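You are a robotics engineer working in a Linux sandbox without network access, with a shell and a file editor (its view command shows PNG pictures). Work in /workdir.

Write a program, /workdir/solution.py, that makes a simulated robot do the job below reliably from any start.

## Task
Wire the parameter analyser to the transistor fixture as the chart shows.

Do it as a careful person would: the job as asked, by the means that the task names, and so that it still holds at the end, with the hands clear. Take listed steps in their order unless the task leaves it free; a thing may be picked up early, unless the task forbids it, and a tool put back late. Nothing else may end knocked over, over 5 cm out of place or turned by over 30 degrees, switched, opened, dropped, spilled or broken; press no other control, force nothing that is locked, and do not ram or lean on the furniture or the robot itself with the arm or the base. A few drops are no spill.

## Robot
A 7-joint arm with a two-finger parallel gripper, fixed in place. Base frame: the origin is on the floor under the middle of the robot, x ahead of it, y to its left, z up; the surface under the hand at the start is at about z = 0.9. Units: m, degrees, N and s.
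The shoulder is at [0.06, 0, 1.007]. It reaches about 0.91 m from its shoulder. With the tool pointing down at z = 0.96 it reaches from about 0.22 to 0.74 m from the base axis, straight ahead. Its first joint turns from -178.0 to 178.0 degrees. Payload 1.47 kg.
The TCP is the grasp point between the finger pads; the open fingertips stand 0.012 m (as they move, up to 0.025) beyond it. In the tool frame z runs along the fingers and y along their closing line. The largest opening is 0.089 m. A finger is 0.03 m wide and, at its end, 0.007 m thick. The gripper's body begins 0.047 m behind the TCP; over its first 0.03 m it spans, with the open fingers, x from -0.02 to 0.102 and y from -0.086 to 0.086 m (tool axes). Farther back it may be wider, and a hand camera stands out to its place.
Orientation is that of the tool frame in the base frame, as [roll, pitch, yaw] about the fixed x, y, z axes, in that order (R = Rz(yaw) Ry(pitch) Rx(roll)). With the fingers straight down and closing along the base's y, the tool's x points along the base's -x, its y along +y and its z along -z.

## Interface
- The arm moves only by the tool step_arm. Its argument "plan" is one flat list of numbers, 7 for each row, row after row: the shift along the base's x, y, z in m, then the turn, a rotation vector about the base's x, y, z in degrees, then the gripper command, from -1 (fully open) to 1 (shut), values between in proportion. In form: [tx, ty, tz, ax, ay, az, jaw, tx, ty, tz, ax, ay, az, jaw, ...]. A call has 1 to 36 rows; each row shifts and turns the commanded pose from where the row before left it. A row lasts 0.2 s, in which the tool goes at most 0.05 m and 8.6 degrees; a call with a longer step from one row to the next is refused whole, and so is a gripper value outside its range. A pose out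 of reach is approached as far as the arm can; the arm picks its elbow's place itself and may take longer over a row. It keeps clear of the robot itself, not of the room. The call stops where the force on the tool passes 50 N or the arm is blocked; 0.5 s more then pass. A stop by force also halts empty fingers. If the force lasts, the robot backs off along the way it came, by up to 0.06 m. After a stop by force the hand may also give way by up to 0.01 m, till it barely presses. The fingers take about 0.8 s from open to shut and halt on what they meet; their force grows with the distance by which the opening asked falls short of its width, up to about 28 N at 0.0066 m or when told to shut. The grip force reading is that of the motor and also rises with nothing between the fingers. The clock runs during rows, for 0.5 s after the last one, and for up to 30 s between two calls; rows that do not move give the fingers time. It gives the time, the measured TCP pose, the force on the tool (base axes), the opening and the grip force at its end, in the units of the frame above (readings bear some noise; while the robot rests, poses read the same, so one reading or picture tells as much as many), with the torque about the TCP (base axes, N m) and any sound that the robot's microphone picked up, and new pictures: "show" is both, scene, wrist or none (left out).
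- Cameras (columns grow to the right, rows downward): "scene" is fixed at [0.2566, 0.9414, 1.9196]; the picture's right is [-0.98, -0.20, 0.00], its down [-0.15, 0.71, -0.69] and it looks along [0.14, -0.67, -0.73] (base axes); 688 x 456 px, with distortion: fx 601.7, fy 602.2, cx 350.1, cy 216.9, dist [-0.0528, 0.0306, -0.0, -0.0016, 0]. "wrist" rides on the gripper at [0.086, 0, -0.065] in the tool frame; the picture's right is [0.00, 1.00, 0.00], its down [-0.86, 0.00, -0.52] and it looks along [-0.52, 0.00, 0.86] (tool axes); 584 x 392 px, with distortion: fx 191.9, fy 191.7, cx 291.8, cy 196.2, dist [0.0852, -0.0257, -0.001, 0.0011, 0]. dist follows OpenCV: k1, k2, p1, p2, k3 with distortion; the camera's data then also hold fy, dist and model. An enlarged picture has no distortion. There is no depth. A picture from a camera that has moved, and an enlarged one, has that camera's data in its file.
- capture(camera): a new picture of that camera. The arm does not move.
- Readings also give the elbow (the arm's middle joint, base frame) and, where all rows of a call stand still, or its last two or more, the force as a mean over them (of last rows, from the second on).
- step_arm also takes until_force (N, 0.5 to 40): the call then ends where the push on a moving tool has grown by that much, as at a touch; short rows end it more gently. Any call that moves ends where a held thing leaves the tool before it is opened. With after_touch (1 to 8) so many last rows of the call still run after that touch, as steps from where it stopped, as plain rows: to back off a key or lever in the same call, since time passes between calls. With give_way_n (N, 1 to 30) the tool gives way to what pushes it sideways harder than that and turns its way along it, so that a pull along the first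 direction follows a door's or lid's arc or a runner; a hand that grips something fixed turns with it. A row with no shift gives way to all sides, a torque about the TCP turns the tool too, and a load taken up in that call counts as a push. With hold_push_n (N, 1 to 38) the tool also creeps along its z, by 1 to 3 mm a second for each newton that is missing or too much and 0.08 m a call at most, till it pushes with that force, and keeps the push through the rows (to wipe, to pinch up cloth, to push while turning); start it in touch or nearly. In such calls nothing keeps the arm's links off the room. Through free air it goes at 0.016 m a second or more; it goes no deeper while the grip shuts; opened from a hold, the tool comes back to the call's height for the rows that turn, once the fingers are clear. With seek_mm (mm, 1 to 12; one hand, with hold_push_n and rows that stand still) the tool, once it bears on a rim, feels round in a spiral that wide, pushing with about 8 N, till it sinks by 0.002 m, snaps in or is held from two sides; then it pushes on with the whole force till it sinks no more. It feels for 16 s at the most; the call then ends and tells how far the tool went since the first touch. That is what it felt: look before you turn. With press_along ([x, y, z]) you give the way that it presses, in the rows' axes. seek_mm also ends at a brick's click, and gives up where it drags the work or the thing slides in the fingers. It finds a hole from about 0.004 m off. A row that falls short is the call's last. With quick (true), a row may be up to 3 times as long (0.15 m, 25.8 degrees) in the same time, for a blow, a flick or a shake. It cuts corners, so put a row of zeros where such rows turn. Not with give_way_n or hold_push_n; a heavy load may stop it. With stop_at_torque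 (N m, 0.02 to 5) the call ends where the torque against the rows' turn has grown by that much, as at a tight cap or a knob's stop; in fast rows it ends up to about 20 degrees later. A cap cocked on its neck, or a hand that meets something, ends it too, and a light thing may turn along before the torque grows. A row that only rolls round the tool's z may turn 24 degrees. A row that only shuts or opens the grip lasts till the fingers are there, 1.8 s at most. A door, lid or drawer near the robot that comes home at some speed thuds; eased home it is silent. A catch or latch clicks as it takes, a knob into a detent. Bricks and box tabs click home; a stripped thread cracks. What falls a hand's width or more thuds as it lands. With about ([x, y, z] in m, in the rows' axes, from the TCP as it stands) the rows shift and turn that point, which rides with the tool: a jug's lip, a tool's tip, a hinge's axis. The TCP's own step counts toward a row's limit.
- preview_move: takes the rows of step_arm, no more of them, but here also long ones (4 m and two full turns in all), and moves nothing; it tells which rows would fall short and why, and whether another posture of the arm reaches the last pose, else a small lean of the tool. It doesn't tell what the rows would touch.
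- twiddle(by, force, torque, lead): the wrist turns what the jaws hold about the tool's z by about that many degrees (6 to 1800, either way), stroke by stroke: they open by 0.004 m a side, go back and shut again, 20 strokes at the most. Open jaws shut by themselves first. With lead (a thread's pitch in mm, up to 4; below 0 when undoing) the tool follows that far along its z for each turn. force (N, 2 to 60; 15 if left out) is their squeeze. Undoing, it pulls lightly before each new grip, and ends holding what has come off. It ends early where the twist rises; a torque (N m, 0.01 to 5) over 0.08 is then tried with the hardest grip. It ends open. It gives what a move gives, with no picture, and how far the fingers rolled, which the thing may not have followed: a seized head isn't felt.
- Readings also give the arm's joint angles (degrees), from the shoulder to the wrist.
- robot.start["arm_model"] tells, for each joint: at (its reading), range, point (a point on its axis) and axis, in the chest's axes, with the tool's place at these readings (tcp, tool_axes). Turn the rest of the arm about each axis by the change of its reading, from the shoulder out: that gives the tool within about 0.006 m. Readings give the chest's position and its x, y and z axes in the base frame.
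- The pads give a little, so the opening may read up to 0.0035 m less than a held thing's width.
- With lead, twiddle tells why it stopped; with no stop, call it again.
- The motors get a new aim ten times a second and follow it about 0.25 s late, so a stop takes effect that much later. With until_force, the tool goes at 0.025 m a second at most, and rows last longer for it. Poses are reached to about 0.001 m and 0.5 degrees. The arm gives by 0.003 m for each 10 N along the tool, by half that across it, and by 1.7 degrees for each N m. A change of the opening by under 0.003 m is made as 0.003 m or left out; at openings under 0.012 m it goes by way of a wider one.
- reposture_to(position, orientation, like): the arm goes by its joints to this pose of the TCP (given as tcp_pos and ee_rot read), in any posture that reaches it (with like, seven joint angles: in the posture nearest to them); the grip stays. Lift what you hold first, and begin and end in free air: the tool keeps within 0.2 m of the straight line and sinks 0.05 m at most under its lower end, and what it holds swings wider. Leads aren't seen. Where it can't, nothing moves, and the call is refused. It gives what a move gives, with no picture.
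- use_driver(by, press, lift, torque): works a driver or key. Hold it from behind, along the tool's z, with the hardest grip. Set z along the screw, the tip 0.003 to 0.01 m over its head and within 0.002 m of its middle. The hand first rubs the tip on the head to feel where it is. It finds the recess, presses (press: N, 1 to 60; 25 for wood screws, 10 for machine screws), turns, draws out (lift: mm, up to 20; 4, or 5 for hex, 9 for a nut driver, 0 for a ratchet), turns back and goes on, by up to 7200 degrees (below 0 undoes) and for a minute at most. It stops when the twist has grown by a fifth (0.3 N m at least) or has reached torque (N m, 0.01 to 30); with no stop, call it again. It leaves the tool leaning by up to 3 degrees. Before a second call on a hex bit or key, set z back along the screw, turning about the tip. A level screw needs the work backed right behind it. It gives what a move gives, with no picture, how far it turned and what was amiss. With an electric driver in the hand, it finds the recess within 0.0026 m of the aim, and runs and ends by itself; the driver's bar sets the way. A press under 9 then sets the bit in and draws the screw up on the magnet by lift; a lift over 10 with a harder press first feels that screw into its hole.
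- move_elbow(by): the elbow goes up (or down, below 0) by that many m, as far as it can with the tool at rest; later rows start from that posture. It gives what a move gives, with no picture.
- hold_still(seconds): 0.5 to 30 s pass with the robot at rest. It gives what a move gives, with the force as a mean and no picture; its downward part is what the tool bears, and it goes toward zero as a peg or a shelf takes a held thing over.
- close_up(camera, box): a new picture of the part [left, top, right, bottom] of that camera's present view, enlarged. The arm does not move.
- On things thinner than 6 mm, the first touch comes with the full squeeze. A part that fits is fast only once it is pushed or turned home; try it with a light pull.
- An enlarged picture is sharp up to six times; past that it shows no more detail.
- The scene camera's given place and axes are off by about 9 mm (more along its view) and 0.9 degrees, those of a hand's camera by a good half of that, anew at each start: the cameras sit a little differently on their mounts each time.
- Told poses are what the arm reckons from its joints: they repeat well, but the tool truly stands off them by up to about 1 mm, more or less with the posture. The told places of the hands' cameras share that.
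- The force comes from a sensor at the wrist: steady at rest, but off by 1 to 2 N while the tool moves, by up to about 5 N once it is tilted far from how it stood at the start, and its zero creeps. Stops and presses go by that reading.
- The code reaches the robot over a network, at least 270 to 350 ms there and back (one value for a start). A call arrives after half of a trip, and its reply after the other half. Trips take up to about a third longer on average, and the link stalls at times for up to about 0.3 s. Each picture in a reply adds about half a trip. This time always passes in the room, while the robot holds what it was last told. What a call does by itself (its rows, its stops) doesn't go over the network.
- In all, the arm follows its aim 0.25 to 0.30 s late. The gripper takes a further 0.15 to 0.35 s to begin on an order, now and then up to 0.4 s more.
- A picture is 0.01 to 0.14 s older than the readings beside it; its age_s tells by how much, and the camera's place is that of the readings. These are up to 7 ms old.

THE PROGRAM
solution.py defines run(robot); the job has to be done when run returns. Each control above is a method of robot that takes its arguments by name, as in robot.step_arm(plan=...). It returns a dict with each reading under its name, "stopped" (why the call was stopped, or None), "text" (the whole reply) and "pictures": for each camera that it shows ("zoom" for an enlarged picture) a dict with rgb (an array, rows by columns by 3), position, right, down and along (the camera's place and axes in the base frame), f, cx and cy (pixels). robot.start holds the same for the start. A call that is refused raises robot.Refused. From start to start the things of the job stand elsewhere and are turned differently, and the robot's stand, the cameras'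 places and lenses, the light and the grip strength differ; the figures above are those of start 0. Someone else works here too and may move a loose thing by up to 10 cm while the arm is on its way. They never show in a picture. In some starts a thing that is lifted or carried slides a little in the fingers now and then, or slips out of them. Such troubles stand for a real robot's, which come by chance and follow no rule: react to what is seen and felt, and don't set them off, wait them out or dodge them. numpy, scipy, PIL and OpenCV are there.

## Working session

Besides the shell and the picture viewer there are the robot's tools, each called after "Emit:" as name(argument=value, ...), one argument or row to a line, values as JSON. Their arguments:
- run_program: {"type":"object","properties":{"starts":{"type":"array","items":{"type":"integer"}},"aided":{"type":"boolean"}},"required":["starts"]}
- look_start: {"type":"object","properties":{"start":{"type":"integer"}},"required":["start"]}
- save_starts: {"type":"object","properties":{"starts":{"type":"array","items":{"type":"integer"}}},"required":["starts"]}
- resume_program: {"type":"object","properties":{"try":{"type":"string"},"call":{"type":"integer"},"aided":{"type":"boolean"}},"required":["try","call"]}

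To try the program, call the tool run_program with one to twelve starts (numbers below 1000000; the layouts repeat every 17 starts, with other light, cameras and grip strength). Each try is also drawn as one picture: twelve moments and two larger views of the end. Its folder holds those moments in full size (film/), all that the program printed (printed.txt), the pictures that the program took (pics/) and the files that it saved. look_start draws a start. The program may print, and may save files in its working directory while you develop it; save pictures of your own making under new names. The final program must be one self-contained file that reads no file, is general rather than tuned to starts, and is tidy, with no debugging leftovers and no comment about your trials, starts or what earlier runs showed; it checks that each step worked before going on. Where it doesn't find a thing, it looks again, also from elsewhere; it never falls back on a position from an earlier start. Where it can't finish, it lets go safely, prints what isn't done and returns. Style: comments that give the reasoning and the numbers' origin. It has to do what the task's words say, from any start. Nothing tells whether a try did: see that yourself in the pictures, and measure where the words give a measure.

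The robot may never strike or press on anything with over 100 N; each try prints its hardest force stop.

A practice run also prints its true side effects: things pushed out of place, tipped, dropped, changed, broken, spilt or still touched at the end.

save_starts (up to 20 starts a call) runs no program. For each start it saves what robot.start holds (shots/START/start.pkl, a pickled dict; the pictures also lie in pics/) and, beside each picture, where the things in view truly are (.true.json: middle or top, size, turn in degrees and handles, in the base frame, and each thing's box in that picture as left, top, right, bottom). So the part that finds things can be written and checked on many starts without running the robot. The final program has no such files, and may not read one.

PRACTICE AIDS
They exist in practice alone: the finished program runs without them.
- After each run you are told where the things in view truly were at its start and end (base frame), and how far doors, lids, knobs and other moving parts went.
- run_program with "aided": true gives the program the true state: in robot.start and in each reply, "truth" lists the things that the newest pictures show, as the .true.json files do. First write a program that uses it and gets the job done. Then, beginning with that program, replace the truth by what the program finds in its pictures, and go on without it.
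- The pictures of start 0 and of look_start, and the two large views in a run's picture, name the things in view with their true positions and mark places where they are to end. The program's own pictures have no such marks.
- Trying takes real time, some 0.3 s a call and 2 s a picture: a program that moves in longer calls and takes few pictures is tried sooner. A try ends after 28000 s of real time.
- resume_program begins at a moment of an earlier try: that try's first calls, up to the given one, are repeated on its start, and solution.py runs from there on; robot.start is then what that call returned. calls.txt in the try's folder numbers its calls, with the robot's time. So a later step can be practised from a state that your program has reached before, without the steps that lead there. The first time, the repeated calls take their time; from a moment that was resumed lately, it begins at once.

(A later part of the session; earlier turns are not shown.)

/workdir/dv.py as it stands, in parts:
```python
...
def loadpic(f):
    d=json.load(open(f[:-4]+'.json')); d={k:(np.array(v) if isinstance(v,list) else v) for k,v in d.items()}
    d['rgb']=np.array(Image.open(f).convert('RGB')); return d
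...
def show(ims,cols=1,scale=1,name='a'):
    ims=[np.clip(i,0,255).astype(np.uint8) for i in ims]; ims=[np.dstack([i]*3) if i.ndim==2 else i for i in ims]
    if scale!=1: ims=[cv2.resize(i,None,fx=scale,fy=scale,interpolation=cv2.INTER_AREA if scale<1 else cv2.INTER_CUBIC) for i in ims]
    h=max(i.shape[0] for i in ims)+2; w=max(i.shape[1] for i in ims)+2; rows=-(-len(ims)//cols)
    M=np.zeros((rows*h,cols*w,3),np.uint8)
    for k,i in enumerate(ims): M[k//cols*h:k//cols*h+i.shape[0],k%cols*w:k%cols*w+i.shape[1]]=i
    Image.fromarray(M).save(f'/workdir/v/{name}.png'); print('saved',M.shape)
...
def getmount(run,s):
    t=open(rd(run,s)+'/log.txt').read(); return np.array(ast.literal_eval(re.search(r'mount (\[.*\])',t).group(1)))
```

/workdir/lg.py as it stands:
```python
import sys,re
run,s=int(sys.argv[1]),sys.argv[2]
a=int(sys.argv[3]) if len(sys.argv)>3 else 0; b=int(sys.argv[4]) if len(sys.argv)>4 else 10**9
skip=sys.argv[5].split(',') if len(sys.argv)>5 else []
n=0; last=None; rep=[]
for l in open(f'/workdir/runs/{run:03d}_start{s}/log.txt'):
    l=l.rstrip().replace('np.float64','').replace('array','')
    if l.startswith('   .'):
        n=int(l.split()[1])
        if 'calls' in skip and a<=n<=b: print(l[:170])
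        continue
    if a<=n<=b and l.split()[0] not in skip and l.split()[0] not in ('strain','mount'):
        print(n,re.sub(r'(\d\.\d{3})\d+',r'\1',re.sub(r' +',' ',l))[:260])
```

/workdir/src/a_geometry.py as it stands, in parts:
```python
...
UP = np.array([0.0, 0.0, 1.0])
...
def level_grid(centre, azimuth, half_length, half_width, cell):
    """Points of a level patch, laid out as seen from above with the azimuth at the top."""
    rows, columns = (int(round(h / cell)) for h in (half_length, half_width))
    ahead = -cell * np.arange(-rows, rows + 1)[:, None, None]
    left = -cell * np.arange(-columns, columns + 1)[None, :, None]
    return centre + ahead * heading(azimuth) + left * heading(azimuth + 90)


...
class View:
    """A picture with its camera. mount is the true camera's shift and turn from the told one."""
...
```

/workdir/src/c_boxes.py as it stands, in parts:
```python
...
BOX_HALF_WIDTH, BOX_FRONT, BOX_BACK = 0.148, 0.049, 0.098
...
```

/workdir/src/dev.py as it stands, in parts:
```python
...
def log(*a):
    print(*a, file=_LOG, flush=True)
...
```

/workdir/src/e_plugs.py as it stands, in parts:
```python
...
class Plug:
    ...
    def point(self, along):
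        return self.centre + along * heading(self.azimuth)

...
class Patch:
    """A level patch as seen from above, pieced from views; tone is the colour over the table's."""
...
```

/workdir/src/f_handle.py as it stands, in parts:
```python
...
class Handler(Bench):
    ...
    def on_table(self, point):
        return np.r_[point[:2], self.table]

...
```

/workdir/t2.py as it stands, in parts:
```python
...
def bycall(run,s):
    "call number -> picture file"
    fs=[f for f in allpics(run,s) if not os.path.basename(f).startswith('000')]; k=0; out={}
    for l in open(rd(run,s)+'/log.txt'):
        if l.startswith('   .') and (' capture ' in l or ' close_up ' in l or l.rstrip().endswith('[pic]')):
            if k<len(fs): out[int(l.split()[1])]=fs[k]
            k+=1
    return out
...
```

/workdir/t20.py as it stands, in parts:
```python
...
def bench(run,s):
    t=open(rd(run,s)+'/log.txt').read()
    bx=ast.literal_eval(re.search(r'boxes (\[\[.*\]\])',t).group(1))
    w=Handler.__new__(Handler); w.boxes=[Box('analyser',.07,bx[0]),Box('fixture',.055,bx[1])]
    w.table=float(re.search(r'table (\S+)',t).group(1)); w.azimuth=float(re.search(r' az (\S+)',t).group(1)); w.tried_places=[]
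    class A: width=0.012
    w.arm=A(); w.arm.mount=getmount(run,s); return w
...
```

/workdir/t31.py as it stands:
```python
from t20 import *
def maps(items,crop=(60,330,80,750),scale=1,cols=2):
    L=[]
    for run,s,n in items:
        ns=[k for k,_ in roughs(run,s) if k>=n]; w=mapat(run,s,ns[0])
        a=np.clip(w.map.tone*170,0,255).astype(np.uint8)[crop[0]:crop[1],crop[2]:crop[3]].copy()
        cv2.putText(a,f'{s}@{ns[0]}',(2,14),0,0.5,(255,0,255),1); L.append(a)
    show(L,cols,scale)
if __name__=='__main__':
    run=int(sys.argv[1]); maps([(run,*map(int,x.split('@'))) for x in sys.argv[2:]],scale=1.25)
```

View /workdir/v/a.png

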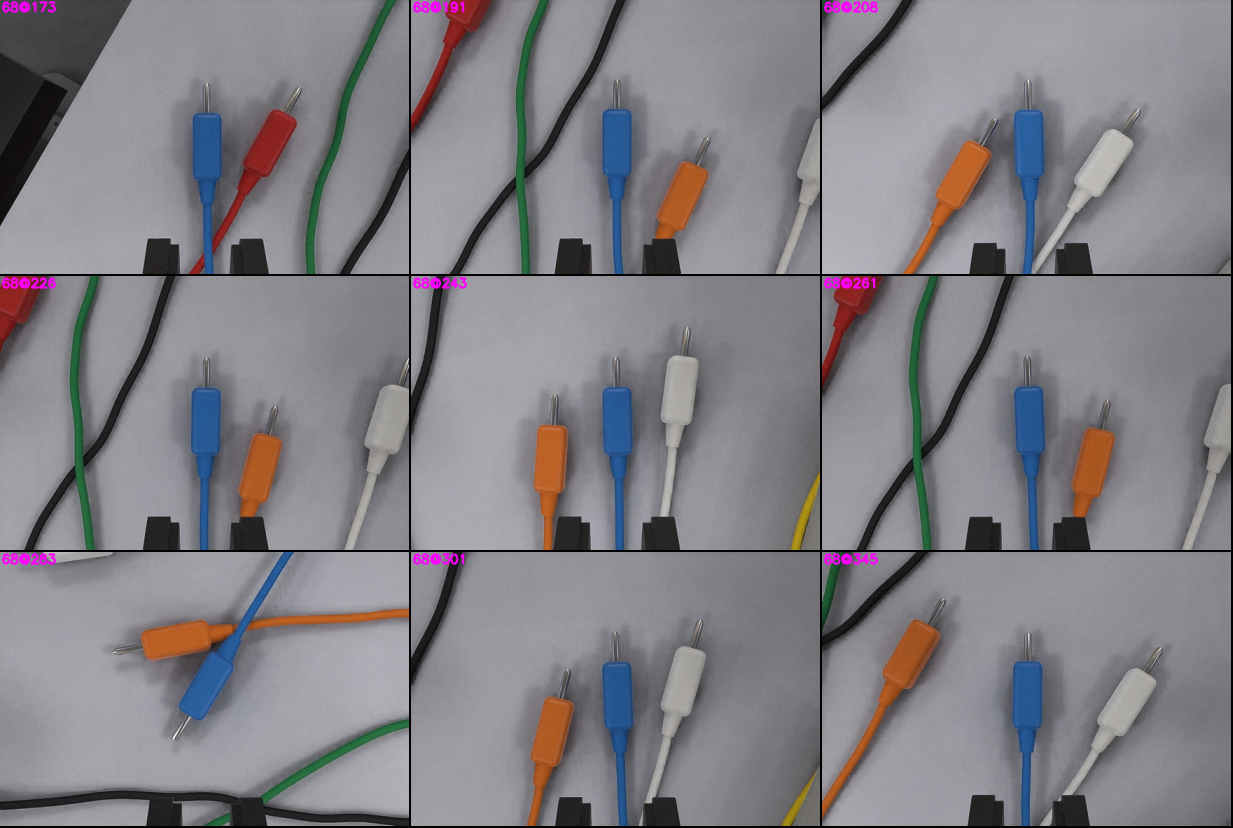

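```bash
cd /workdir && python3 lg.py 38 68 389 790 rough,others,landed,width | cut -c1-130 | sed 's/ 0.900\]/]/; s/heaved/h/; s/length/L/' | head -120; python3 t31.py 38 68@389 68@419 68@504 68@546 68@648 68@713
```

```text
389 ===== yellow analyser 4
397 close [(([0.581, 0.383 , 0.908]), (86.0), 0.95)]
397 relocate to [0.485 0.382] swing 0.0 failures 0
397 take [0.581 0.383] az 86 tilt 15 roll 0 open 0.022 crowding 5.8
402 caught [ 1.1 -1.6 -0.7] [0.560 0.377 0.936 ]
404 caught [ 0.3 -1.8 -1.2] [0.579 0.376 0.953]
405 peel pull [-0.9 4.7 1.8] pinch [0.588 0.290] room 0.013 L 0.101 h 0.0
407 peel pull [-0.1 -1. 4.9] pinch [0.578 0.323] room 0.046 L 0.086 h 0.0
409 peel pull [-0.8 -0.1 4.1] pinch [0.587 0.316] room 0.039 L 0.088 h 0.0
411 peel pull [ 0.9 -1. 5.2] pinch [0.562 0.325] room 0.049 L 0.09 h 0.0
413 peel pull [-0.3 0.3 3.7] pinch [0.566 0.305] room 0.029 L 0.098 h 0.0
415 peel pull [-0.9 -2.9 12.2] pinch [0.565 0.313] room 0.037 L 0.118 h 0.02
417 TROUBLE the lead slipped out
419 ===== yellow analyser 4
424 measured analyser [ 0.616 0.124 0.971 3.505 -0.003 ] 0.895
431 close [(([0.475, 0.315, 0.908]), (100.0), 0.62)]
431 take [0.475 0.315] az 100 tilt 50 roll 0 open 0.022 crowding 0.0
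435 tip [13.379 0. 49.952] way 0
436 caught [ 2.3 -0.2 -1.5] [0.480 0.295 0.953]
438 peel pull [-5.8 0.8 3.4] pinch [0.553 0.299] room 0.031 L 0.09 h 0.0
440 peel pull [-0.1 -0.6 5.4] pinch [0.544 0.303] room 0.037 L 0.095 h 0.0
442 peel pull [-0.8 -0.5 6.4] pinch [0.546 0.301] room 0.034 L 0.095 h 0.0
444 peel pull [-0.9 -0.6 7.3] pinch [0.549 0.299] room 0.032 L 0.096 h 0.0
446 peel pull [-0.3 -0.8 6.4] pinch [0.544 0.302] room 0.036 L 0.097 h 0.0
448 peel pull [-0.5 -0.3 5.9] pinch [0.542 0.297] room 0.032 L 0.098 h 0.0
450 peel pull [-0.9 -0.8 8.2] pinch [0.543 0.296] room 0.031 L 0.1 h 0.0
452 peel pull [-0.4 -0.8 7.1] pinch [0.539 0.298] room 0.035 L 0.1 h 0.0
454 peel pull [-1. -0.7 7.7] pinch [0.542 0.296] room 0.032 L 0.101 h 0.0
456 peel pull [-0.4 -0.6 6.9] pinch [0.538 0.295] room 0.033 L 0.102 h 0.0
458 peel pull [-0.8 -0.7 7.4] pinch [0.539 0.295] room 0.033 L 0.103 h 0.0
460 peel pull [-0.6 -0.7 7.9] pinch [0.536 0.294] room 0.033 L 0.105 h 0.0
462 peel pull [-0.8 -0.6 7.8] pinch [0.536 0.291] room 0.031 L 0.105 h 0.0
464 peel pull [ 0. -0.5 5.8] pinch [0.526 0.290] room 0.038 L 0.106 h 0.0
466 peel pull [-0.8 -0.8 7.1] pinch [0.527 0.291] room 0.038 L 0.107 h 0.0
468 peel pull [-0.7 -0.5 7.1] pinch [0.527 0.288] room 0.036 L 0.108 h 0.0
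470 peel pull [-0.7 -1.1 7.5] pinch [0.526 0.293] room 0.04 L 0.11 h 0.0
472 peel pull [-1. -0.4 8.3] pinch [0.528 0.287] room 0.035 L 0.11 h 0.0
474 peel pull [-0.3 -0.8 6.9] pinch [0.522 0.289] room 0.041 L 0.111 h 0.0
476 peel pull [-0.7 -0.4 6.7] pinch [0.523 0.284] room 0.038 L 0.111 h 0.0
478 peel pull [-0.6 -0.8 7.9] pinch [0.519 0.285] room 0.042 L 0.113 h 0.0
480 peel pull [-0.6 -0.4 6.5] pinch [0.518 0.281] room 0.041 L 0.112 h 0.0
482 peel pull [-1.1 -1. 7.9] pinch [0.523 0.283] room 0.038 L 0.115 h 0.0
484 peel pull [-0.4 -0.7 7.1] pinch [0.518 0.284] room 0.042 L 0.115 h 0.0
486 peel pull [-0.8 -0.7 8.9] pinch [0.517 0.281] room 0.042 L 0.115 h 0.0
488 peel pull [-1. -0.6 8.2] pinch [0.519 0.278] room 0.04 L 0.115 h 0.0
490 peel pull [ 0. -0.8 5.9] pinch [0.508 0.282] room 0.052 L 0.117 h 0.0
492 peel pull [-0.5 -0.2 5.8] pinch [0.506 0.274] room 0.052 L 0.117 h 0.0
494 peel pull [-0.9 -1. 7.3] pinch [0.509 0.278] room 0.049 L 0.118 h 0.0
496 peel pull [-0.5 -0.6 7.3] pinch [0.505 0.276] room 0.053 L 0.119 h 0.0
498 peeled [0.496 0.251 1.03 ] [-1.1 -0.5 8.2]
499 caught [-0.7 0. -0.1] [0.486 0.273 0.994]
503 TROUBLE the plug did not go into the analyser: its lead is caught
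504 ===== yellow analyser 4
509 measured analyser [ 0.599 0.109 0.971 11.885 -0.002] 0.905
516 close [(([0.436, 0.261, 0.908]), (108.5), 0.74)]
516 take [0.436 0.261] az 109 tilt 50 roll 0 open 0.022 crowding 0.0
520 TROUBLE the fingers did not get hold of the lead
522 ===== yellow analyser 4
530 close [(([0.44 , 0.255, 0.908]), (113.0), 0.77)]
530 relocate to [0.300 0.225] swing -7.999 failures 1
530 take [0.44 0.255] az 113 tilt 30 roll 0 open 0.022 crowding 0.0
535 caught [ 1.1 -0.1 -1.1] [0.385 0.234 0.953]
539 peel pull [-2.4 0.1 3.7] pinch [0.529 0.251] room 0.005 L 0.163 h 0.0
541 peel pull [-0.6 -0.4 3.3] pinch [0.541 0.254] room 0.006 L 0.166 h 0.0
544 TROUBLE the lead slipped out
546 ===== yellow analyser 4
554 close [(([0.557, 0.362, 0.908]), (95.5), 0.72)]
554 relocate to [0.41 0.331] swing 0.0 failures 0
554 take [0.557 0.362] az 95 tilt 30 roll 0 open 0.022 crowding 3.1
559 caught [ 1.3 -2.8 -1.2] [0.458 0.352 0.946]
562 peel pull [1.7 3.8 2.2] pinch [0.510 0.256] room 0.016 L 0.129 h 0.0
564 peel pull [-1. 0. 3.8] pinch [0.535 0.248] room 0.001 L 0.152 h 0.0
566 peel pull [-0.3 -0.3 8.6] pinch [0.526 0.229] room -0.003 L 0.167 h 0.0
568 peel pull [-1.4 -0.7 10.4] pinch [0.534 0.214] room -0.007 L 0.184 h 0.02
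570 peel pull [-1.1 -0.9 9.6] pinch [0.538 0.205] room -0.01 L 0.201 h 0.02
572 peel pull [-0.8 -0.7 9.6] pinch [0.536 0.190] room -0.004 L 0.216 h 0.02
574 peel pull [-1.5 -0.9 11.3] pinch [0.545 0.177] room -0.01 L 0.233 h 0.04
575 peeled [0.523 0.145 1.141] [-0.6 -0.8 6.4]
579 ===== yellow analyser 4
587 close [(([0.409, 0.329, 0.908]), (95.5), 0.91)]
587 take [0.409 0.329] az 106 tilt 50 roll 0 open 0.023 crowding 0.0
592 flattened 0.1 [-0.4 -0.7 0.4]
593 tip [11.151 -0. 52.227] way 0
595 caught [ 0.4 0.8 -2.9] [0.461 0.068 1.080]
599 peel pull [-2.2 2.4 1.8] pinch [0.526 0.197] room 0.004 L 0.191 h 0.0
601 peel pull [-0.5 -0.2 3.6] pinch [0.536 0.192] room -0.004 L 0.217 h 0.0
603 peel pull [-1.2 -0.4 12.1] pinch [0.537 0.168] room -0.0 L 0.232 h 0.02
605 peel pull [-1. -1. 10.3] pinch [0.537 0.158] room 0.001 L 0.247 h 0.04
606 peeled [0.516 0.120 1.152] [ 0.2 -0.4 2.3]
610 TROUBLE the plug did not go into the analyser: its lead is caught
611 ===== yellow analyser 4
619 close [(([ 0.541, -0.258, 0.908]), (-87.0), 0.97)]
619 take [ 0.541 -0.258] az -57 tilt 50 roll 0 open 0.034 crowding 0.0
624 flattened 0.0 [-0.6 1.5 0.6]
625 tip [11.010 0. 53.049] way 0
631 touch -2.7
646 push seated 4.2:3(2) 4.6:5(1) 7.6:4(2) 8.4:8(3) 8.9:10(1) 9.5:12(2) 10.0:15(3) R 13.1:10(1)
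648 ===== yellow fixture 5
656 close [(([0.429, 0.325, 0.908]), (155.5), 0.84)]
656 relocate to [0.306 0.3] swing 75.0 failures 0
656 take [0.429 0.325] az 336 tilt 50 roll 0 open 0.022 crowding 0.0
661 caught [ 1.4 -2.4 -0.9] [0.348 0.303 0.952]
665 peel pull [-1.6 3.5 2.2] pinch [0.530 0.096] room 0.021 L 0.293 h 0.0
667 peel pull [-1.3 0.4 6.2] pinch [0.550 0.096] room 0.002 L 0.302 h 0.0
669 peel pull [-1.1 -1.9 11.6] pinch [0.549 0.107] room -0.0 L 0.318 h 0.02
671 peel pull [-1. -0.6 9.1] pinch [0.554 0.087] room -0.0 L 0.331 h 0.02
674 peeled [0.508 0.049 1.303] [-0.1 0.6 0.4]
675 caught [-1. -0.2 2.2] [0.297 0.282 0.964]
679 ===== yellow fixture 5
687 close [(([0.291, 0.274, 0.908]), (-151.5), 0.69)]
687 relocate to [0.300 0.183] swing 46.5 failures 0
687 take [0.291 0.274] az 28 tilt 30 roll 0 open 0.022 crowding 0.0
696 ===== yellow fixture 5
704 close [(([0.299, 0.180, 0.908]), (-108.5), 0.71)]
704 take [0.299 0.180] az -108 tilt 50 roll 0 open 0.022 crowding 0.0
711 TROUBLE the fingers did not get hold of the lead
713 ===== yellow fixture 5
721 close [(([0.299, 0.180, 0.908]), (-110.0), 0.71)]
721 relocate to [0.300 0.130] swing 5.000 failures 1
722 take [0.299 0.180] az 70 tilt 30 roll 0 open 0.022 crowding 0.0
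saved (1020, 1680, 3)
```

View /workdir/v/a.png

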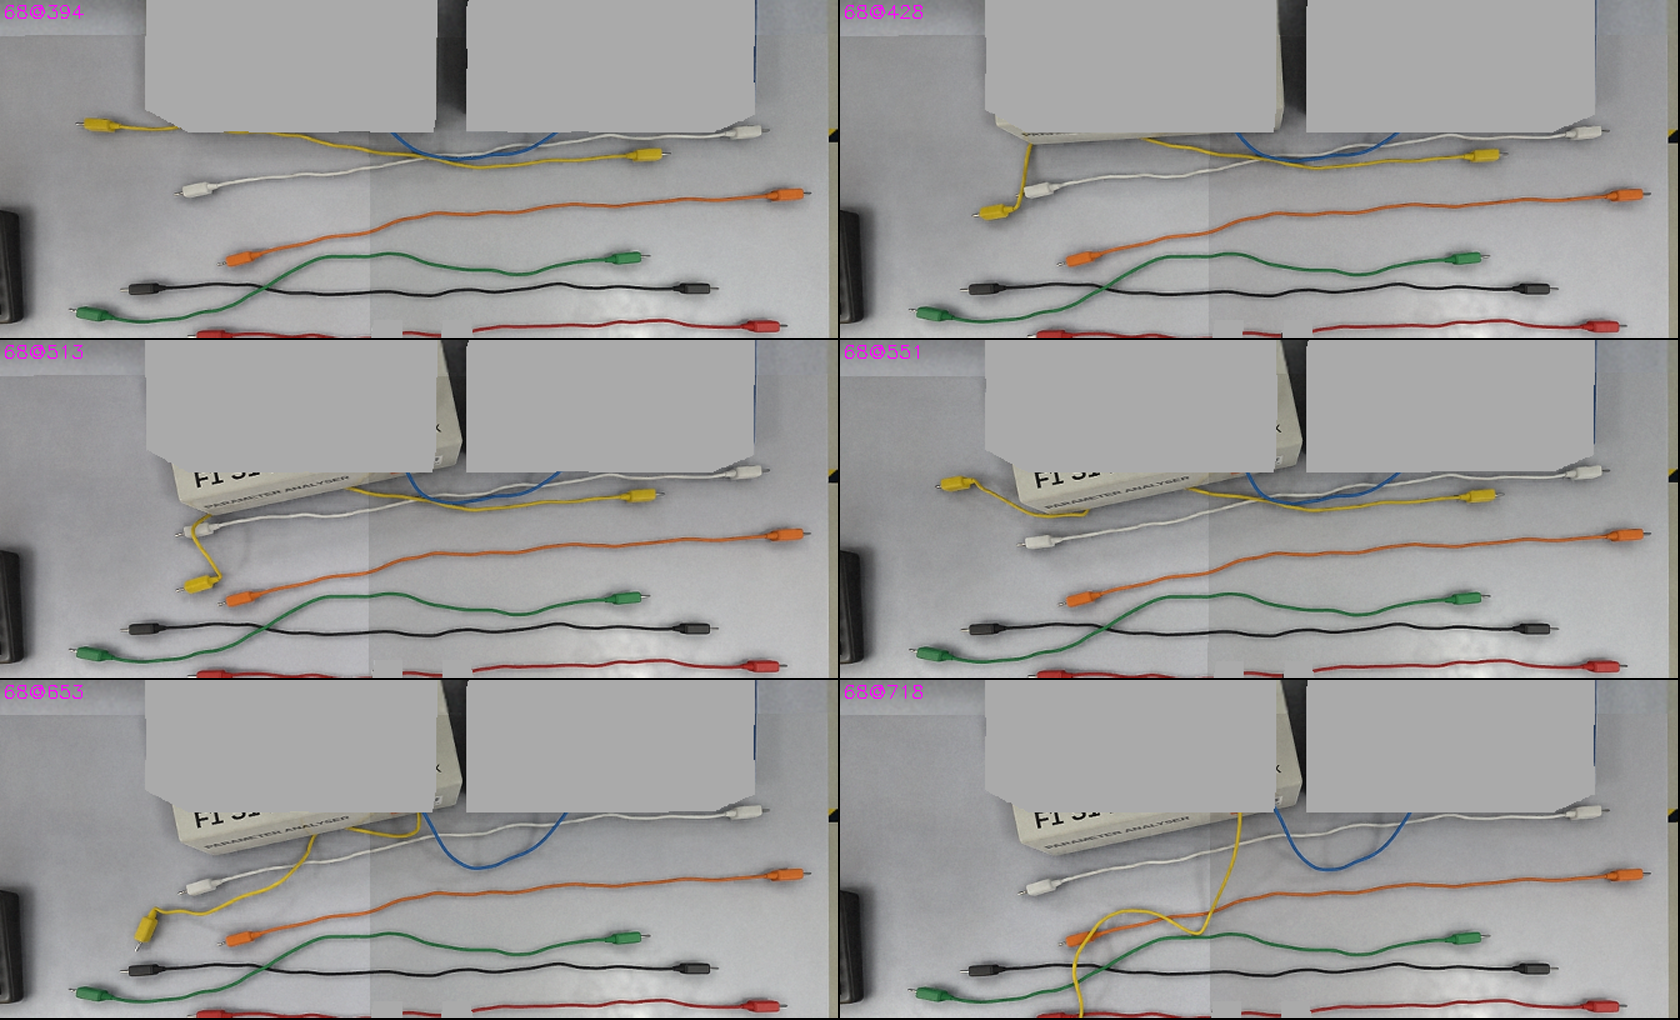

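```bash
cd /workdir && sed -n 1,75p src/c_boxes.py; cat t20.py
```

```text
# ---------------------------------------------------------------- the two boxes

# Sizes of the apparatus, measured from pictures: seven sockets in a row on each box's top.
SOCKETS = 7
PITCH = 0.038
SOCKET_RADIUS = 0.0083
BOX_HALF_WIDTH, BOX_FRONT, BOX_BACK = 0.148, 0.049, 0.098
ANALYSER_HEIGHT, FIXTURE_HEIGHT = 0.070, 0.055
PORTRAIT_CELL = 0.0005


class Box:
    """pose: the middle socket's x, y, z, the azimuth of the box's back, and the row's slope."""

    def __init__(self, name, height, pose):
        self.name, self.height, self.pose = name, height, np.array(pose, float)
        self.portrait = None
        self.plugged = {}

    @property
    def centre(self):
        return self.pose[:3]

    @property
    def azimuth(self):
        return self.pose[3]

    def point(self, back, left, pose=None):
        """A point of the top, given from the middle socket."""
        pose = self.pose if pose is None else pose
        back, left = np.asarray(back)[..., None], np.asarray(left)[..., None]
        return pose[:3] + back * heading(pose[3]) + left * (heading(pose[3] + 90) + pose[4] * UP)

    def socket(self, index, pose=None):
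        """Sockets count from the left as the robot sees them."""
        return self.point(0.0, (SOCKETS // 2 - np.asarray(index)) * PITCH, pose)

    def local(self, points):
        """Back, left and height over the top."""
        axes = np.column_stack([heading(self.azimuth), heading(self.azimuth + 90), UP])
        return (points - self.centre) @ axes

    def outside(self, points):
        """Level distance from the box's outline, below 0 within it."""
        local = self.local(points)
        along = np.maximum(local[..., 0] - BOX_BACK, -BOX_FRONT - local[..., 0])
        across = np.abs(local[..., 1]) - BOX_HALF_WIDTH
        return np.where((along > 0) & (across > 0), np.hypot(along, across), np.maximum(along, across))

    def corners(self):
        return self.point(np.array([-BOX_FRONT, -BOX_FRONT, BOX_BACK, BOX_BACK]),
                          np.array([1, -1, -1, 1]) * BOX_HALF_WIDTH)

    def grey(self, colours):
        """The lettering is black on the analyser and white on the fixture; coloured leads fade from this."""
        return colours.max(-1) if self.name == "analyser" else colours.min(-1)

    def top_grid(self, pose, margin, cell):
        """The top without its rounded edge, in whole cells of all the sizes in use, plus a margin."""
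        return level_grid(self.point(0.024, 0.0, pose), pose[3], 0.072 + margin, 0.144 + margin, cell)

    def match(self, view, cell, reach, turns):
        """The pose, within reach and these turns, at which a view best shows the portrait's lettering."""
        def lettering(colours):
            grey = self.grey(colours)
            return cv2.GaussianBlur(grey, (0, 0), 0.7) - cv2.GaussianBlur(grey, (0, 0), 0.008 / cell)

        size = self.top_grid(self.pose, 0.0, cell).shape[1::-1]
        template = lettering(cv2.resize(self.portrait, size, interpolation=cv2.INTER_AREA))
        # Only the lettering's own places count, so that plugs and cords on the top do little harm.
        mask = ndimage.maximum_filter(np.abs(template) > 0.4 * np.abs(template).max(), int(0.006 / cell) + 1)
        fits = []
        for angle in turns:
            grid = self.top_grid(self.pose + [0, 0, 0, angle, 0], reach, cell)
            row, column, score = peak(correlate(lettering(view.sample(grid)[0]), template, mask))
from t2 import *
def bench(run,s):
    t=open(rd(run,s)+'/log.txt').read()
    bx=ast.literal_eval(re.search(r'boxes (\[\[.*\]\])',t).group(1))
    w=Handler.__new__(Handler); w.boxes=[Box('analyser',.07,bx[0]),Box('fixture',.055,bx[1])]
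    w.table=float(re.search(r'table (\S+)',t).group(1)); w.azimuth=float(re.search(r' az (\S+)',t).group(1)); w.tried_places=[]
    class A: width=0.012
    w.arm=A(); w.arm.mount=getmount(run,s); return w
def mapat(run,s,n,w=None):
    "map from the overlook whose last picture is call n"
    w=w or bench(run,s); b=bycall(run,s); ks=[k for k in b if k<=n][-3:]
    vs=[View(loadpic(b[k]),w.arm.mount) for k in ks]; level=UP*(w.table+PLUG_WIDTH/2)
    w.map=Patch(vs,level_grid(w.ahead*0.5+level,w.azimuth,0.32,0.62,0.0015),w.hidden); return w
def roughs(run,s):
    n=0; out=[]
    for l in open(rd(run,s)+'/log.txt'):
        w=l.split()
        if w and w[0]=='.': n=int(w[1])
        if w and w[0]=='=====': col=w[1]
        if w and w[0]=='rough': out.append((n,col))
    return out
if __name__=='__main__':
    L=[]
    for s in (34,35,36,37,38,39,40,41,42,44,47,48):
        w=mapat(33,s,roughs(33,s)[0][0]); g=w.map.ground
        warm=(g[...,0]-g[...,2])/g.mean(-1).clip(0.3)
        a=np.clip(w.map.tone*170,0,255); off=(warm>0.07)|(g.mean(-1)<0.6); a[off]=a[off]*0.5+[100,0,0]
        L.append(a)
    show(L,3,0.7)
```

```bash
cd /workdir && cat > t45.py <<'E'
from t20 import *
def layer_views(run,s):
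    b=bycall(run,s); n=0
    for l in open(rd(run,s)+'/log.txt'):
        w=l.split()
        if w[0]=='.': n=int(w[1])
        if l.startswith('on top'): break
    m=getmount(run,s); return [View(loadpic(b[k]),m) for k in [k for k in b if k<=n][-8:]]
if __name__=='__main__':
    L=[]
    for s in (68,72,78,79,82,83,84,70,74,75,77):
        w=bench(38,s); vs=layer_views(38,s); row=[]
        for box in w.boxes:
            grid=level_grid(w.on_table(box.point(-BOX_FRONT-0.006,0.0))+UP*0.0018,box.azimuth,0.016,BOX_HALF_WIDTH+0.025,0.0005)
            p=Patch(vs,grid,lambda v,pts:np.zeros(pts.shape[:2],bool)); a=np.clip(p.tone*150,0,255).astype(np.uint8)
            a[20,50:-50:6]=(255,0,255); row.append(a)
        a=np.hstack(row); cv2.putText(a,str(s),(2,60),0,0.5,(255,0,255),1); L.append(a)
    show(L,1,1)
E
python3 t45.py
```

```text
saved (737, 1388, 3)
```

View /workdir/v/a.png

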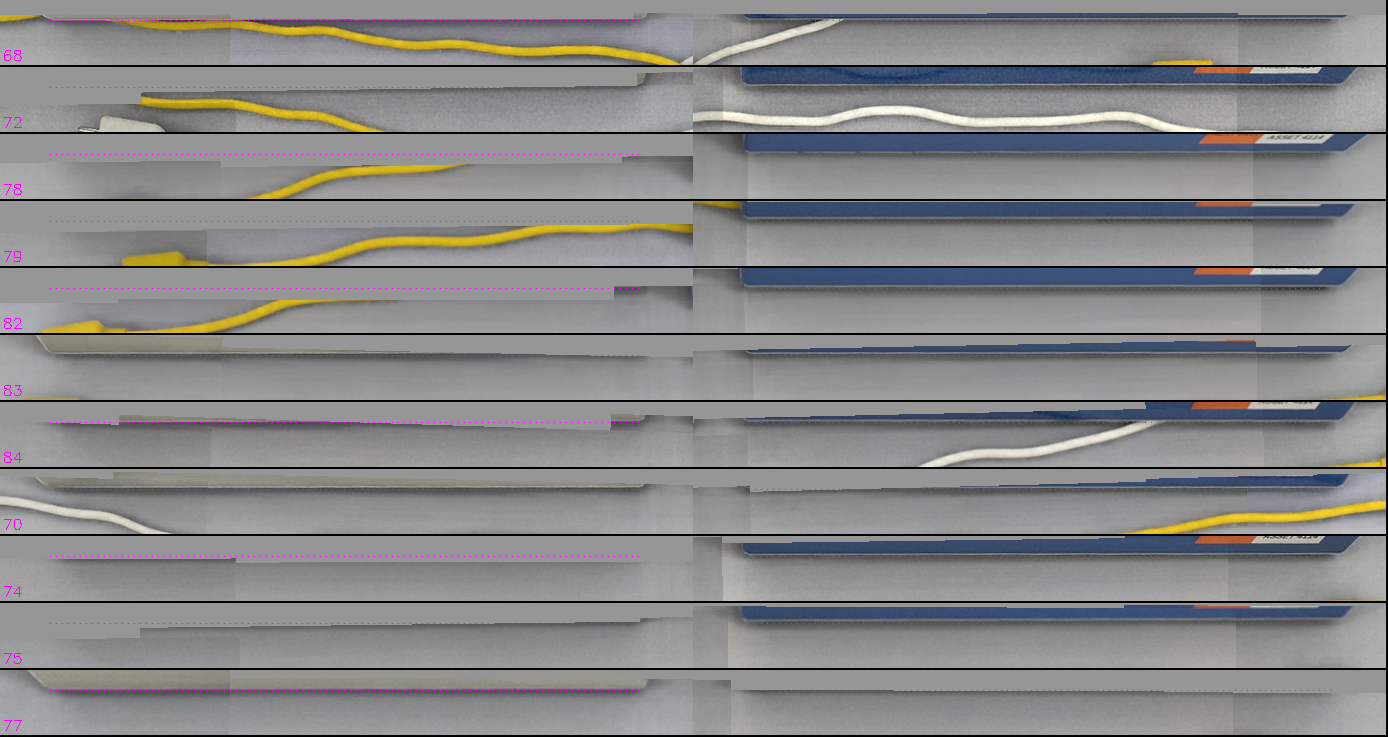

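```bash
cd /workdir && f() { python3 lg.py 38 $1 $2 $3 rough,others,landed,width,close,push,touch,tip | cut -c1-120 | sed -E 's/ 0\.(899|90[01]) ?\]/]/; s/heaved/h/; s/length/L/; s/peel pull/p/; s/pinch//; s/room/r/'; echo; }; f 82 257 380; f 82 564 650; f 83 47 70
```

```text
257 ===== yellow fixture 5
269 relocate to [ 0.536 -0.344] swing 0.0 failures 0
269 take [ 0.612 -0.313] az -75 tilt 0 roll 0 open 0.022 crowding 3.1
274 caught [0.3 2.6 0.2] [ 0.555 -0.336 0.952]
278 p [-0.1 -3. 2.4]  [ 0.619 -0.148] r 0.015 L 0.218 h 0.0
280 peeled [ 0.597 -0.127 1.181 ] [0.2 0.5 0.7]
281 caught [0.3 3.2 0. ] [ 0.543 -0.331 0.973]
285 ===== yellow fixture 5
307 measured analyser [0.676 0.180 0.972 0.008 0.000] 0.918
314 relocate to [0.472 0.327] swing 0.0 failures 0
315 take [0.597 0.314] az 289 tilt 50 roll 0 open 0.026 crowding 0.0
320 caught [ 0.8 -3.7 -0.8] [0.573 0.329 0.942]
322 p [-0.7 7.2 2.3]  [0.609 0.177] r 0.018 L 0.15 h 0.0
324 p [-0.7 0.4 5.9]  [0.615 0.151] r 0.012 L 0.188 h 0.0
326 p [-1.6 -1.1 12. ]  [0.623 0.141] r 0.003 L 0.205 h 0.02
328 p [-0.7 -0.7 9.7]  [0.619 0.126] r 0.008 L 0.22 h 0.02
330 p [-0.9 -1. 11.9]  [0.615 0.113] r 0.012 L 0.235 h 0.04
331 peeled [0.587 0.103 1.141] [-0.7 -0.6 7.3]
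332 caught [-0.4 -0.8 -1.3] [0.582 0.111 1.135]
337 ===== yellow fixture 5
353 relocate to [ 0.458 -0.326] swing 0.0 failures 0
353 take [ 0.539 -0.323] az 62 tilt 60 roll 0 open 0.034 crowding 0.0
358 caught [ 1.4 3.3 -0.6] [ 0.484 -0.343 0.951]
361 p [-0.9 -3.6 0.9]  [ 0.611 -0.028] r 0.011 L 0.32 h 0.0
364 p [-0.6 -0.1 3.2]  [0.646 0.014] r 0.013 L 0.367 h 0.0
366 p [0.1 0.2 3.2]  [0.597 0.037] r 0.03 L 0.377 h 0.0
368 p [-0.9 0.1 4.2]  [0.641 0.075] r -0.015 L 0.394 h 0.0
370 p [-1. 3.2 14.4]  [0.629 0.035] r -0.003 L 0.413 h 0.02
371 peeled [0.580 0.062 1.301] [-0.9 -0.2 0.2]
372 caught [ 1.1 1.9 -0.1] [ 0.456 -0.322 0.980]
376 ===== yellow fixture 5

564 ===== yellow analyser 4
572 relocate to [0.424 0.079] swing -75.0 failures 0
572 take [0.566 0.033] az 28 tilt 50 roll 0 open 0.022 crowding 12.5
577 caught [ 0.7 -0.2 -0.5] [0.413 0.092 0.958]
582 p [-0.9 -1.1 4.6]  [0.600 0.078] r 0.027 L 0.204 h 0.0
584 p [-0.5 0. 3.2]  [0.613 0.108] r 0.014 L 0.221 h 0.0
586 p [-0.9 1.8 7.5]  [0.619 0.084] r 0.008 L 0.243 h 0.0
588 p [-1.9 1.5 11.1]  [0.638 0.083] r -0.011 L 0.261 h 0.02
590 p [-0.7 2.3 13.4]  [0.626 0.072] r 0.001 L 0.278 h 0.04
591 peeled [0.585 0.093 1.182] [-1.2 0.4 6.7]
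592 caught [-0.8 0.5 -2.1] [0.579 0.093 1.178]
597 ===== yellow analyser 4
605 relocate to [0.451 0.175] swing 75.0 failures 0
606 take [0.599 0.133] az 1 tilt 50 roll 0 open 0.022 crowding 0.0
615 ===== yellow analyser 4
623 take [0.454 0.172] az 95 tilt 50 roll 0 open 0.022 crowding 2.2
629 caught [-0.7 -0.9 -2.7] [0.534 0.149 1.085]
634 p [-3.3 1.2 2.7]  [0.628 0.104] r -0.002 L 0.231 h 0.0
636 p [-0.2 -0.4 4.8]  [0.614 0.102] r 0.013 L 0.235 h 0.0
638 p [-0.6 -1. 12.5]  [0.603 0.088] r 0.024 L 0.249 h 0.02
640 p [-2.1 -1.4 11. ]  [0.628 0.086] r -0.001 L 0.268 h 0.04
641 peeled [0.603 0.046 1.173] [-0.4 -0.5 4.8]
642 caught [-0.5 0.6 0.2] [0.599 0.047 1.170]
647 TROUBLE the plug did not go into the analyser: its lead is caught
648 ===== yellow analyser 4

47 order ['yellow', 'white', 'green', 'orange', 'blue', 'black', 'red']
47 ===== yellow analyser 4
55 relocate to [0.529 0.236] swing 0.0 failures 0
56 take [0.593 0.225] az 268 tilt 50 roll 0 open 0.022 crowding 0.0
61 caught [ 0.6 -0.2 -0.2] [0.585 0.245 0.937]
63 peeled [0.593 0.244 0.957] [0. 0. 0.4]
64 caught [0.2 0. 0. ] [0.577 0.249 0.958 ]
68 ===== yellow analyser 4
```

```bash
cd /workdir && sed -i 's/def maps(items,crop=(60,330,80,750),scale=1,cols=2):/def maps(items,crop=(60,300,120,750),scale=1,cols=2):/' t31.py && python3 - <<'E'
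import re
s=open('/workdir/t20.py').read()
s=s.replace("""    w=w or bench(run,s); b=""","""    w=w or bench(run,s); c=0
    for l in open(rd(run,s)+'/log.txt'):
        x=l.split()
        if x[0]=='.': c=int(x[1])
        if c>n: break
        if x[0]=='measured': w.boxes[x[1]=='fixture'].pose=np.array([float(v) for v in re.search(r'\\[(.*)\\]',l).group(1).split()])
    b=""")
open('/workdir/t20.py','w').write(s)
E
python3 t31.py 38 82@257 82@285 82@337 82@564 83@47 83@68 | tail -1
```

```text
saved (906, 1580, 3)
```

View /workdir/v/a.png

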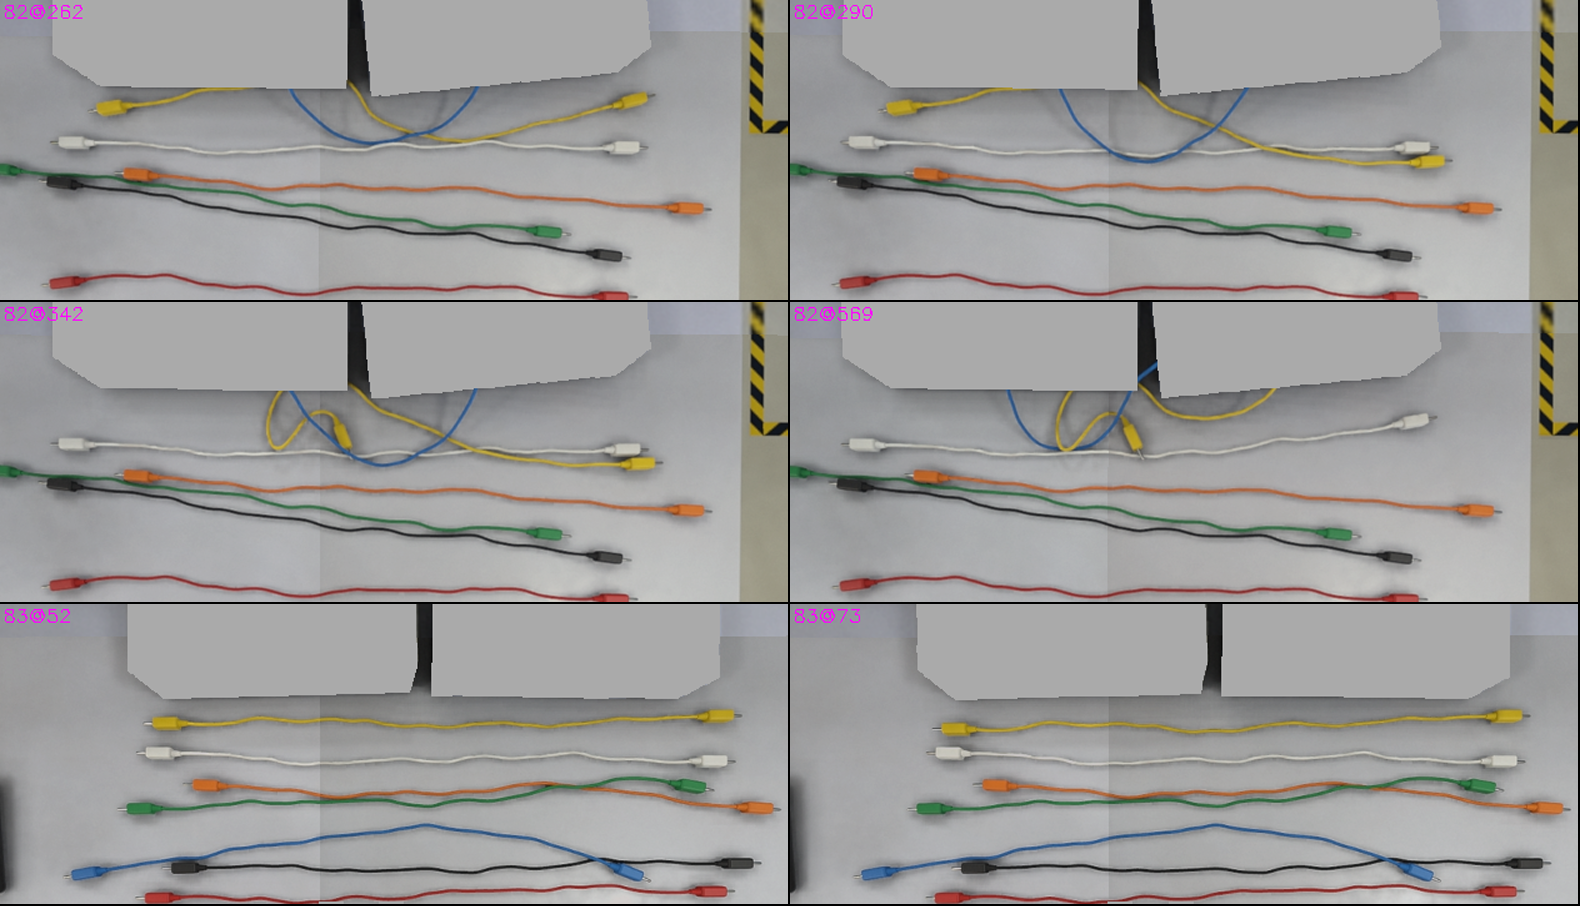

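```bash
cd /workdir && python3 lg.py 38 83 55 67 calls,rough | cut -c1-190; python3 lg.py 38 82 42 257 rough,others,landed,width,close,push,touch,tip,take,ease | cut -c1-150
```

```text
   . 55 close_up wrist
55 close [(([0.593, 0.225, 0.908]), (88.4), 0.95)]
55 others [('white', ([0.556, 0.234, 0.908]), (88.4), 0.93)]
55 relocate to [0.529 0.236 0.900] swing 0.0 failures 0
   . 56 repo 104.8 [0.421, 0.0277, 1.2601] F [0.0, 0.1, 0.0] w 0.0125 q [20, -6, 4, 79, -31, 118, 104]
56 take [0.593 0.225 0.900] az 268 tilt 50 roll 0 open 0.022 crowding 0.0
   . 57 step 108.7 [0.5939, 0.2459, 0.9488] F [0.1, 0.1, 0.3] w 0.0224 q [41, 79, -28, 3, -17, 126, 113]
   . 58 step 111.5 [0.5939, 0.245, 0.9275] F [0.1, 0.2, 1.0] w 0.0224 q [40, 82, -28, 0, -16, 126, 114] stopped in row 9: the force on the tool changed by as much a
58 landed 0.3
   . 59 step 112.6 [0.5938, 0.245, 0.9275] F [0.1, 0.1, 0.6] w 0.0224 q [40, 82, -28, 0, -16, 126, 114]
   . 60 step 114.0 [0.5938, 0.2453, 0.9285] F [0.1, 0.3, 0.2] w 0.0127 q [40, 82, -28, 0, -16, 126, 114]  [pic]
60 width 0.012
   . 61 step 115.6 [0.5858, 0.2452, 0.9378] F [0.6, -0.2, -0.2] w 0.0127 q [40, 83, -28, -3, -17, 128, 113]  out of reach, approached as far as the arm can: row 2 (row 2:
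61 caught [ 0.6 -0.2 -0.2] [0.585 0.245 0.937]
   . 62 step 116.8 [0.5936, 0.2456, 0.9377] F [0.5, -0.1, 0.0] w 0.0127 q [41, 80, -28, 2, -16, 126, 113]
   . 63 step 118.5 [0.5931, 0.2451, 0.9572] F [0.1, 0.1, -0.1] w 0.0127 q [41, 77, -28, 4, -17, 126, 112]
63 peeled [0.593 0.244 0.957] [0. 0. 0.4]
   . 64 step 120.2 [0.5775, 0.249, 0.958] F [0.2, 0.0, 0.0] w 0.0127 q [41, 81, -28, -3, -17, 130, 112]  out of reach, approached as far as the arm can: row 2 (row 2: joi
64 caught [0.2 0. 0. ] [0.577 0.249 0.958 ]
   . 65 step 121.2 [0.5871, 0.2467, 0.958] F [0.1, 0.2, 0.0] w 0.0127 q [41, 79, -28, 1, -17, 127, 112]
   . 66 step 124.0 [0.5866, 0.2464, 0.9284] F [0.0, 0.7, 0.7] w 0.0127 q [40, 84, -28, -3, -16, 128, 113] stopped in row 9: the force on the tool changed by as much a
   . 67 step 125.4 [0.5867, 0.2463, 0.9284] F [0.1, 0.5, 0.2] w 0.0239 q [40, 84, -28, -3, -16, 128, 113]
42 beside [('yellow', ([ 0.043, -0.197]), (-77.9), 0.85)]
42 ===== slide [0.027 0.085 ] 15
42 ===== blue fixture 3
81 handle 0.013 [-1.2 0.4 0.4]
83 go miss [56.7 0.1] tipped 13.3 hand 18.8 yaw -12.8 load [15. -1.9 0.5] w 0.013
85 go miss [51.4 2.2] tipped 14.1 hand 19.8 yaw -11.9 load [14.8 -3.2 -0.2] w 0.013
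87 go miss [45.2 5.6] tipped 14.1 hand 19.4 yaw -10.0 load [14.9 -1.8 -0.4] w 0.013
89 go miss [40.2 7.5] tipped 14.4 hand 19.9 yaw -9.1 load [15.9 -2.7 -0.3] w 0.013
91 go miss [36.6 8.6] tipped 15.3 hand 21.0 yaw -9.0 load [19.7 -5.1 -3.2] w 0.013
93 go miss [29.7 12. ] tipped 15.3 hand 20.6 yaw -7.5 load [18.9 -3.6 -2.2] w 0.013
95 go miss [23.6 14.7] tipped 15.3 hand 20.6 yaw -6.2 load [19. -3.6 -2.1] w 0.013
97 go miss [17.3 17.5] tipped 15.3 hand 20.9 yaw -5.1 load [18.7 -4.2 -1.2] w 0.013
99 go miss [11.2 20.6] tipped 14.6 hand 19.7 yaw -3.8 load [18.4 -3.3 -0.4] w 0.013
101 go miss [11.3 20.5] tipped 14.6 hand 19.7 yaw -3.8 load [18.4 -3.6 -0.8] w 0.013
103 go miss [11.2 20.5] tipped 14.7 hand 19.7 yaw -3.8 load [20.2 -4. -2.1] w 0.013
105 go miss [11.4 20.9] tipped 14.8 hand 19.9 yaw -3.8 load [21.5 -4.5 -3.5] w 0.013
107 go miss [11.4 20.9] tipped 14.7 hand 19.9 yaw -3.8 load [23.1 -5.1 -4.6] w 0.013
109 go miss [11.1 20.7] tipped 14.6 hand 19.8 yaw -3.8 load [24.3 -5.7 -6.1] w 0.013
111 go miss [11.1 20.7] tipped 14.6 hand 19.8 yaw -3.8 load [25.2 -7.2 -7.3] w 0.013
113 go miss [ 1.7 25.4] tipped 12.4 hand 16.8 yaw -0.4 load [17.8 -1.4 -2.3] w 0.013
122 measured fixture [ 0.728 -0.17 0.964 12.827 -0.006] 0.755
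128 measured fixture [ 0.728 -0.170 0.964 12.783 -0.007] 0.674
131 in front [0. 1.]
131 ===== slide [0.051 0.098] 15
135 handle 0.013 [-0.6 -1.4 1. ]
137 go miss [ 9.1 27.8] tipped 10.4 hand 14.9 yaw 3.2 load [16.4 -0.5 2.8] w 0.013
139 go miss [ 4.2 28.4] tipped 10.5 hand 14.9 yaw 4.3 load [15.1 3.9 2.4] w 0.013
141 go miss [-0.7 26. ] tipped 10.5 hand 15.2 yaw 4.2 load [14.6 6.5 3.4] w 0.013
143 go miss [-4.4 22.3] tipped 10.5 hand 15.0 yaw 2.9 load [13. 8.7 3.1] w 0.013
153 TROUBLE the fixture was not found again
157 in front [0.938 1. ]
157 ===== slide [-0.015 -0.015] 0
161 handle 0.013 [-1.9 -1.2 0.3]
162 go miss [-94.3 25.2] tipped 0.0 hand -0.0 yaw 14.8 load [ 1.9 1.2 -0.3] w 0.013
164 go miss [-89.9 23.5] tipped 0.0 hand 0.2 yaw 14.2 load [-13.9 6. 0.2] w 0.013
166 go miss [-80.2 20.4] tipped 0.0 hand 0.3 yaw 13.2 load [-17.4 7. 0.2] w 0.012
168 go miss [-68. 16.7] tipped 0.0 hand 0.2 yaw 12.3 load [-15.7 5.6 0.3] w 0.012
170 go miss [-57.1 13.9] tipped 0.0 hand 0.3 yaw 11.6 load [-16.4 4.8 0.5] w 0.012
172 go miss [-45. 11.1] tipped 0.0 hand 0.4 yaw 10.9 load [-15.7 5. 0.3] w 0.013
174 go miss [-33.6 8. ] tipped 0.0 hand 0.4 yaw 10.0 load [-15.5 4.7 0.4] w 0.013
176 go miss [-22.4 5. ] tipped 0.0 hand 0.4 yaw 8.5 load [-16.6 4.8 0.1] w 0.013
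178 go miss [-10.5 2. ] tipped 0.0 hand 0.5 yaw 6.5 load [-16.4 4.3 0.3] w 0.013
180 go miss [ 0.3 -0.4] tipped 0.0 hand 0.7 yaw 5.2 load [-16.2 4.4 0.3] w 0.013
190 measured fixture [ 0.650 -0.141 0.957 3.932 -0.001] 0.919
190 ===== slide [0.015 0.015] 0
194 handle 0.012 [-0.3 -0.4 -0.1]
195 go miss [30.4 -0.8] tipped 0.0 hand -0.6 yaw 5.3 load [0.3 0.4 0.1] w 0.012
197 go miss [25.1 0.2] tipped 0.0 hand -0.6 yaw 6.4 load [14.3 -1.6 -3.6] w 0.013
199 go miss [13.3 1.3] tipped 0.0 hand -0.6 yaw 7.7 load [15.7 -0.6 -3.3] w 0.013
201 go miss [4.5 1.4] tipped 0.0 hand -0.8 yaw 7.9 load [22.4 -0.1 -4.7] w 0.013
203 go miss [-2.2 0.8] tipped 0.0 hand -0.9 yaw 7.3 load [17.7 0.9 -4.3] w 0.013
212 measured fixture [ 0.683 -0.142 0.957 6.055 -0.001] 0.887
218 measured fixture [ 0.683 -0.142 0.957 6.067 0.001] 0.953
223 order ['blue', 'yellow', 'white', 'orange', 'green', 'black', 'red']
223 ===== blue analyser 2
257 ===== yellow fixture 5
```

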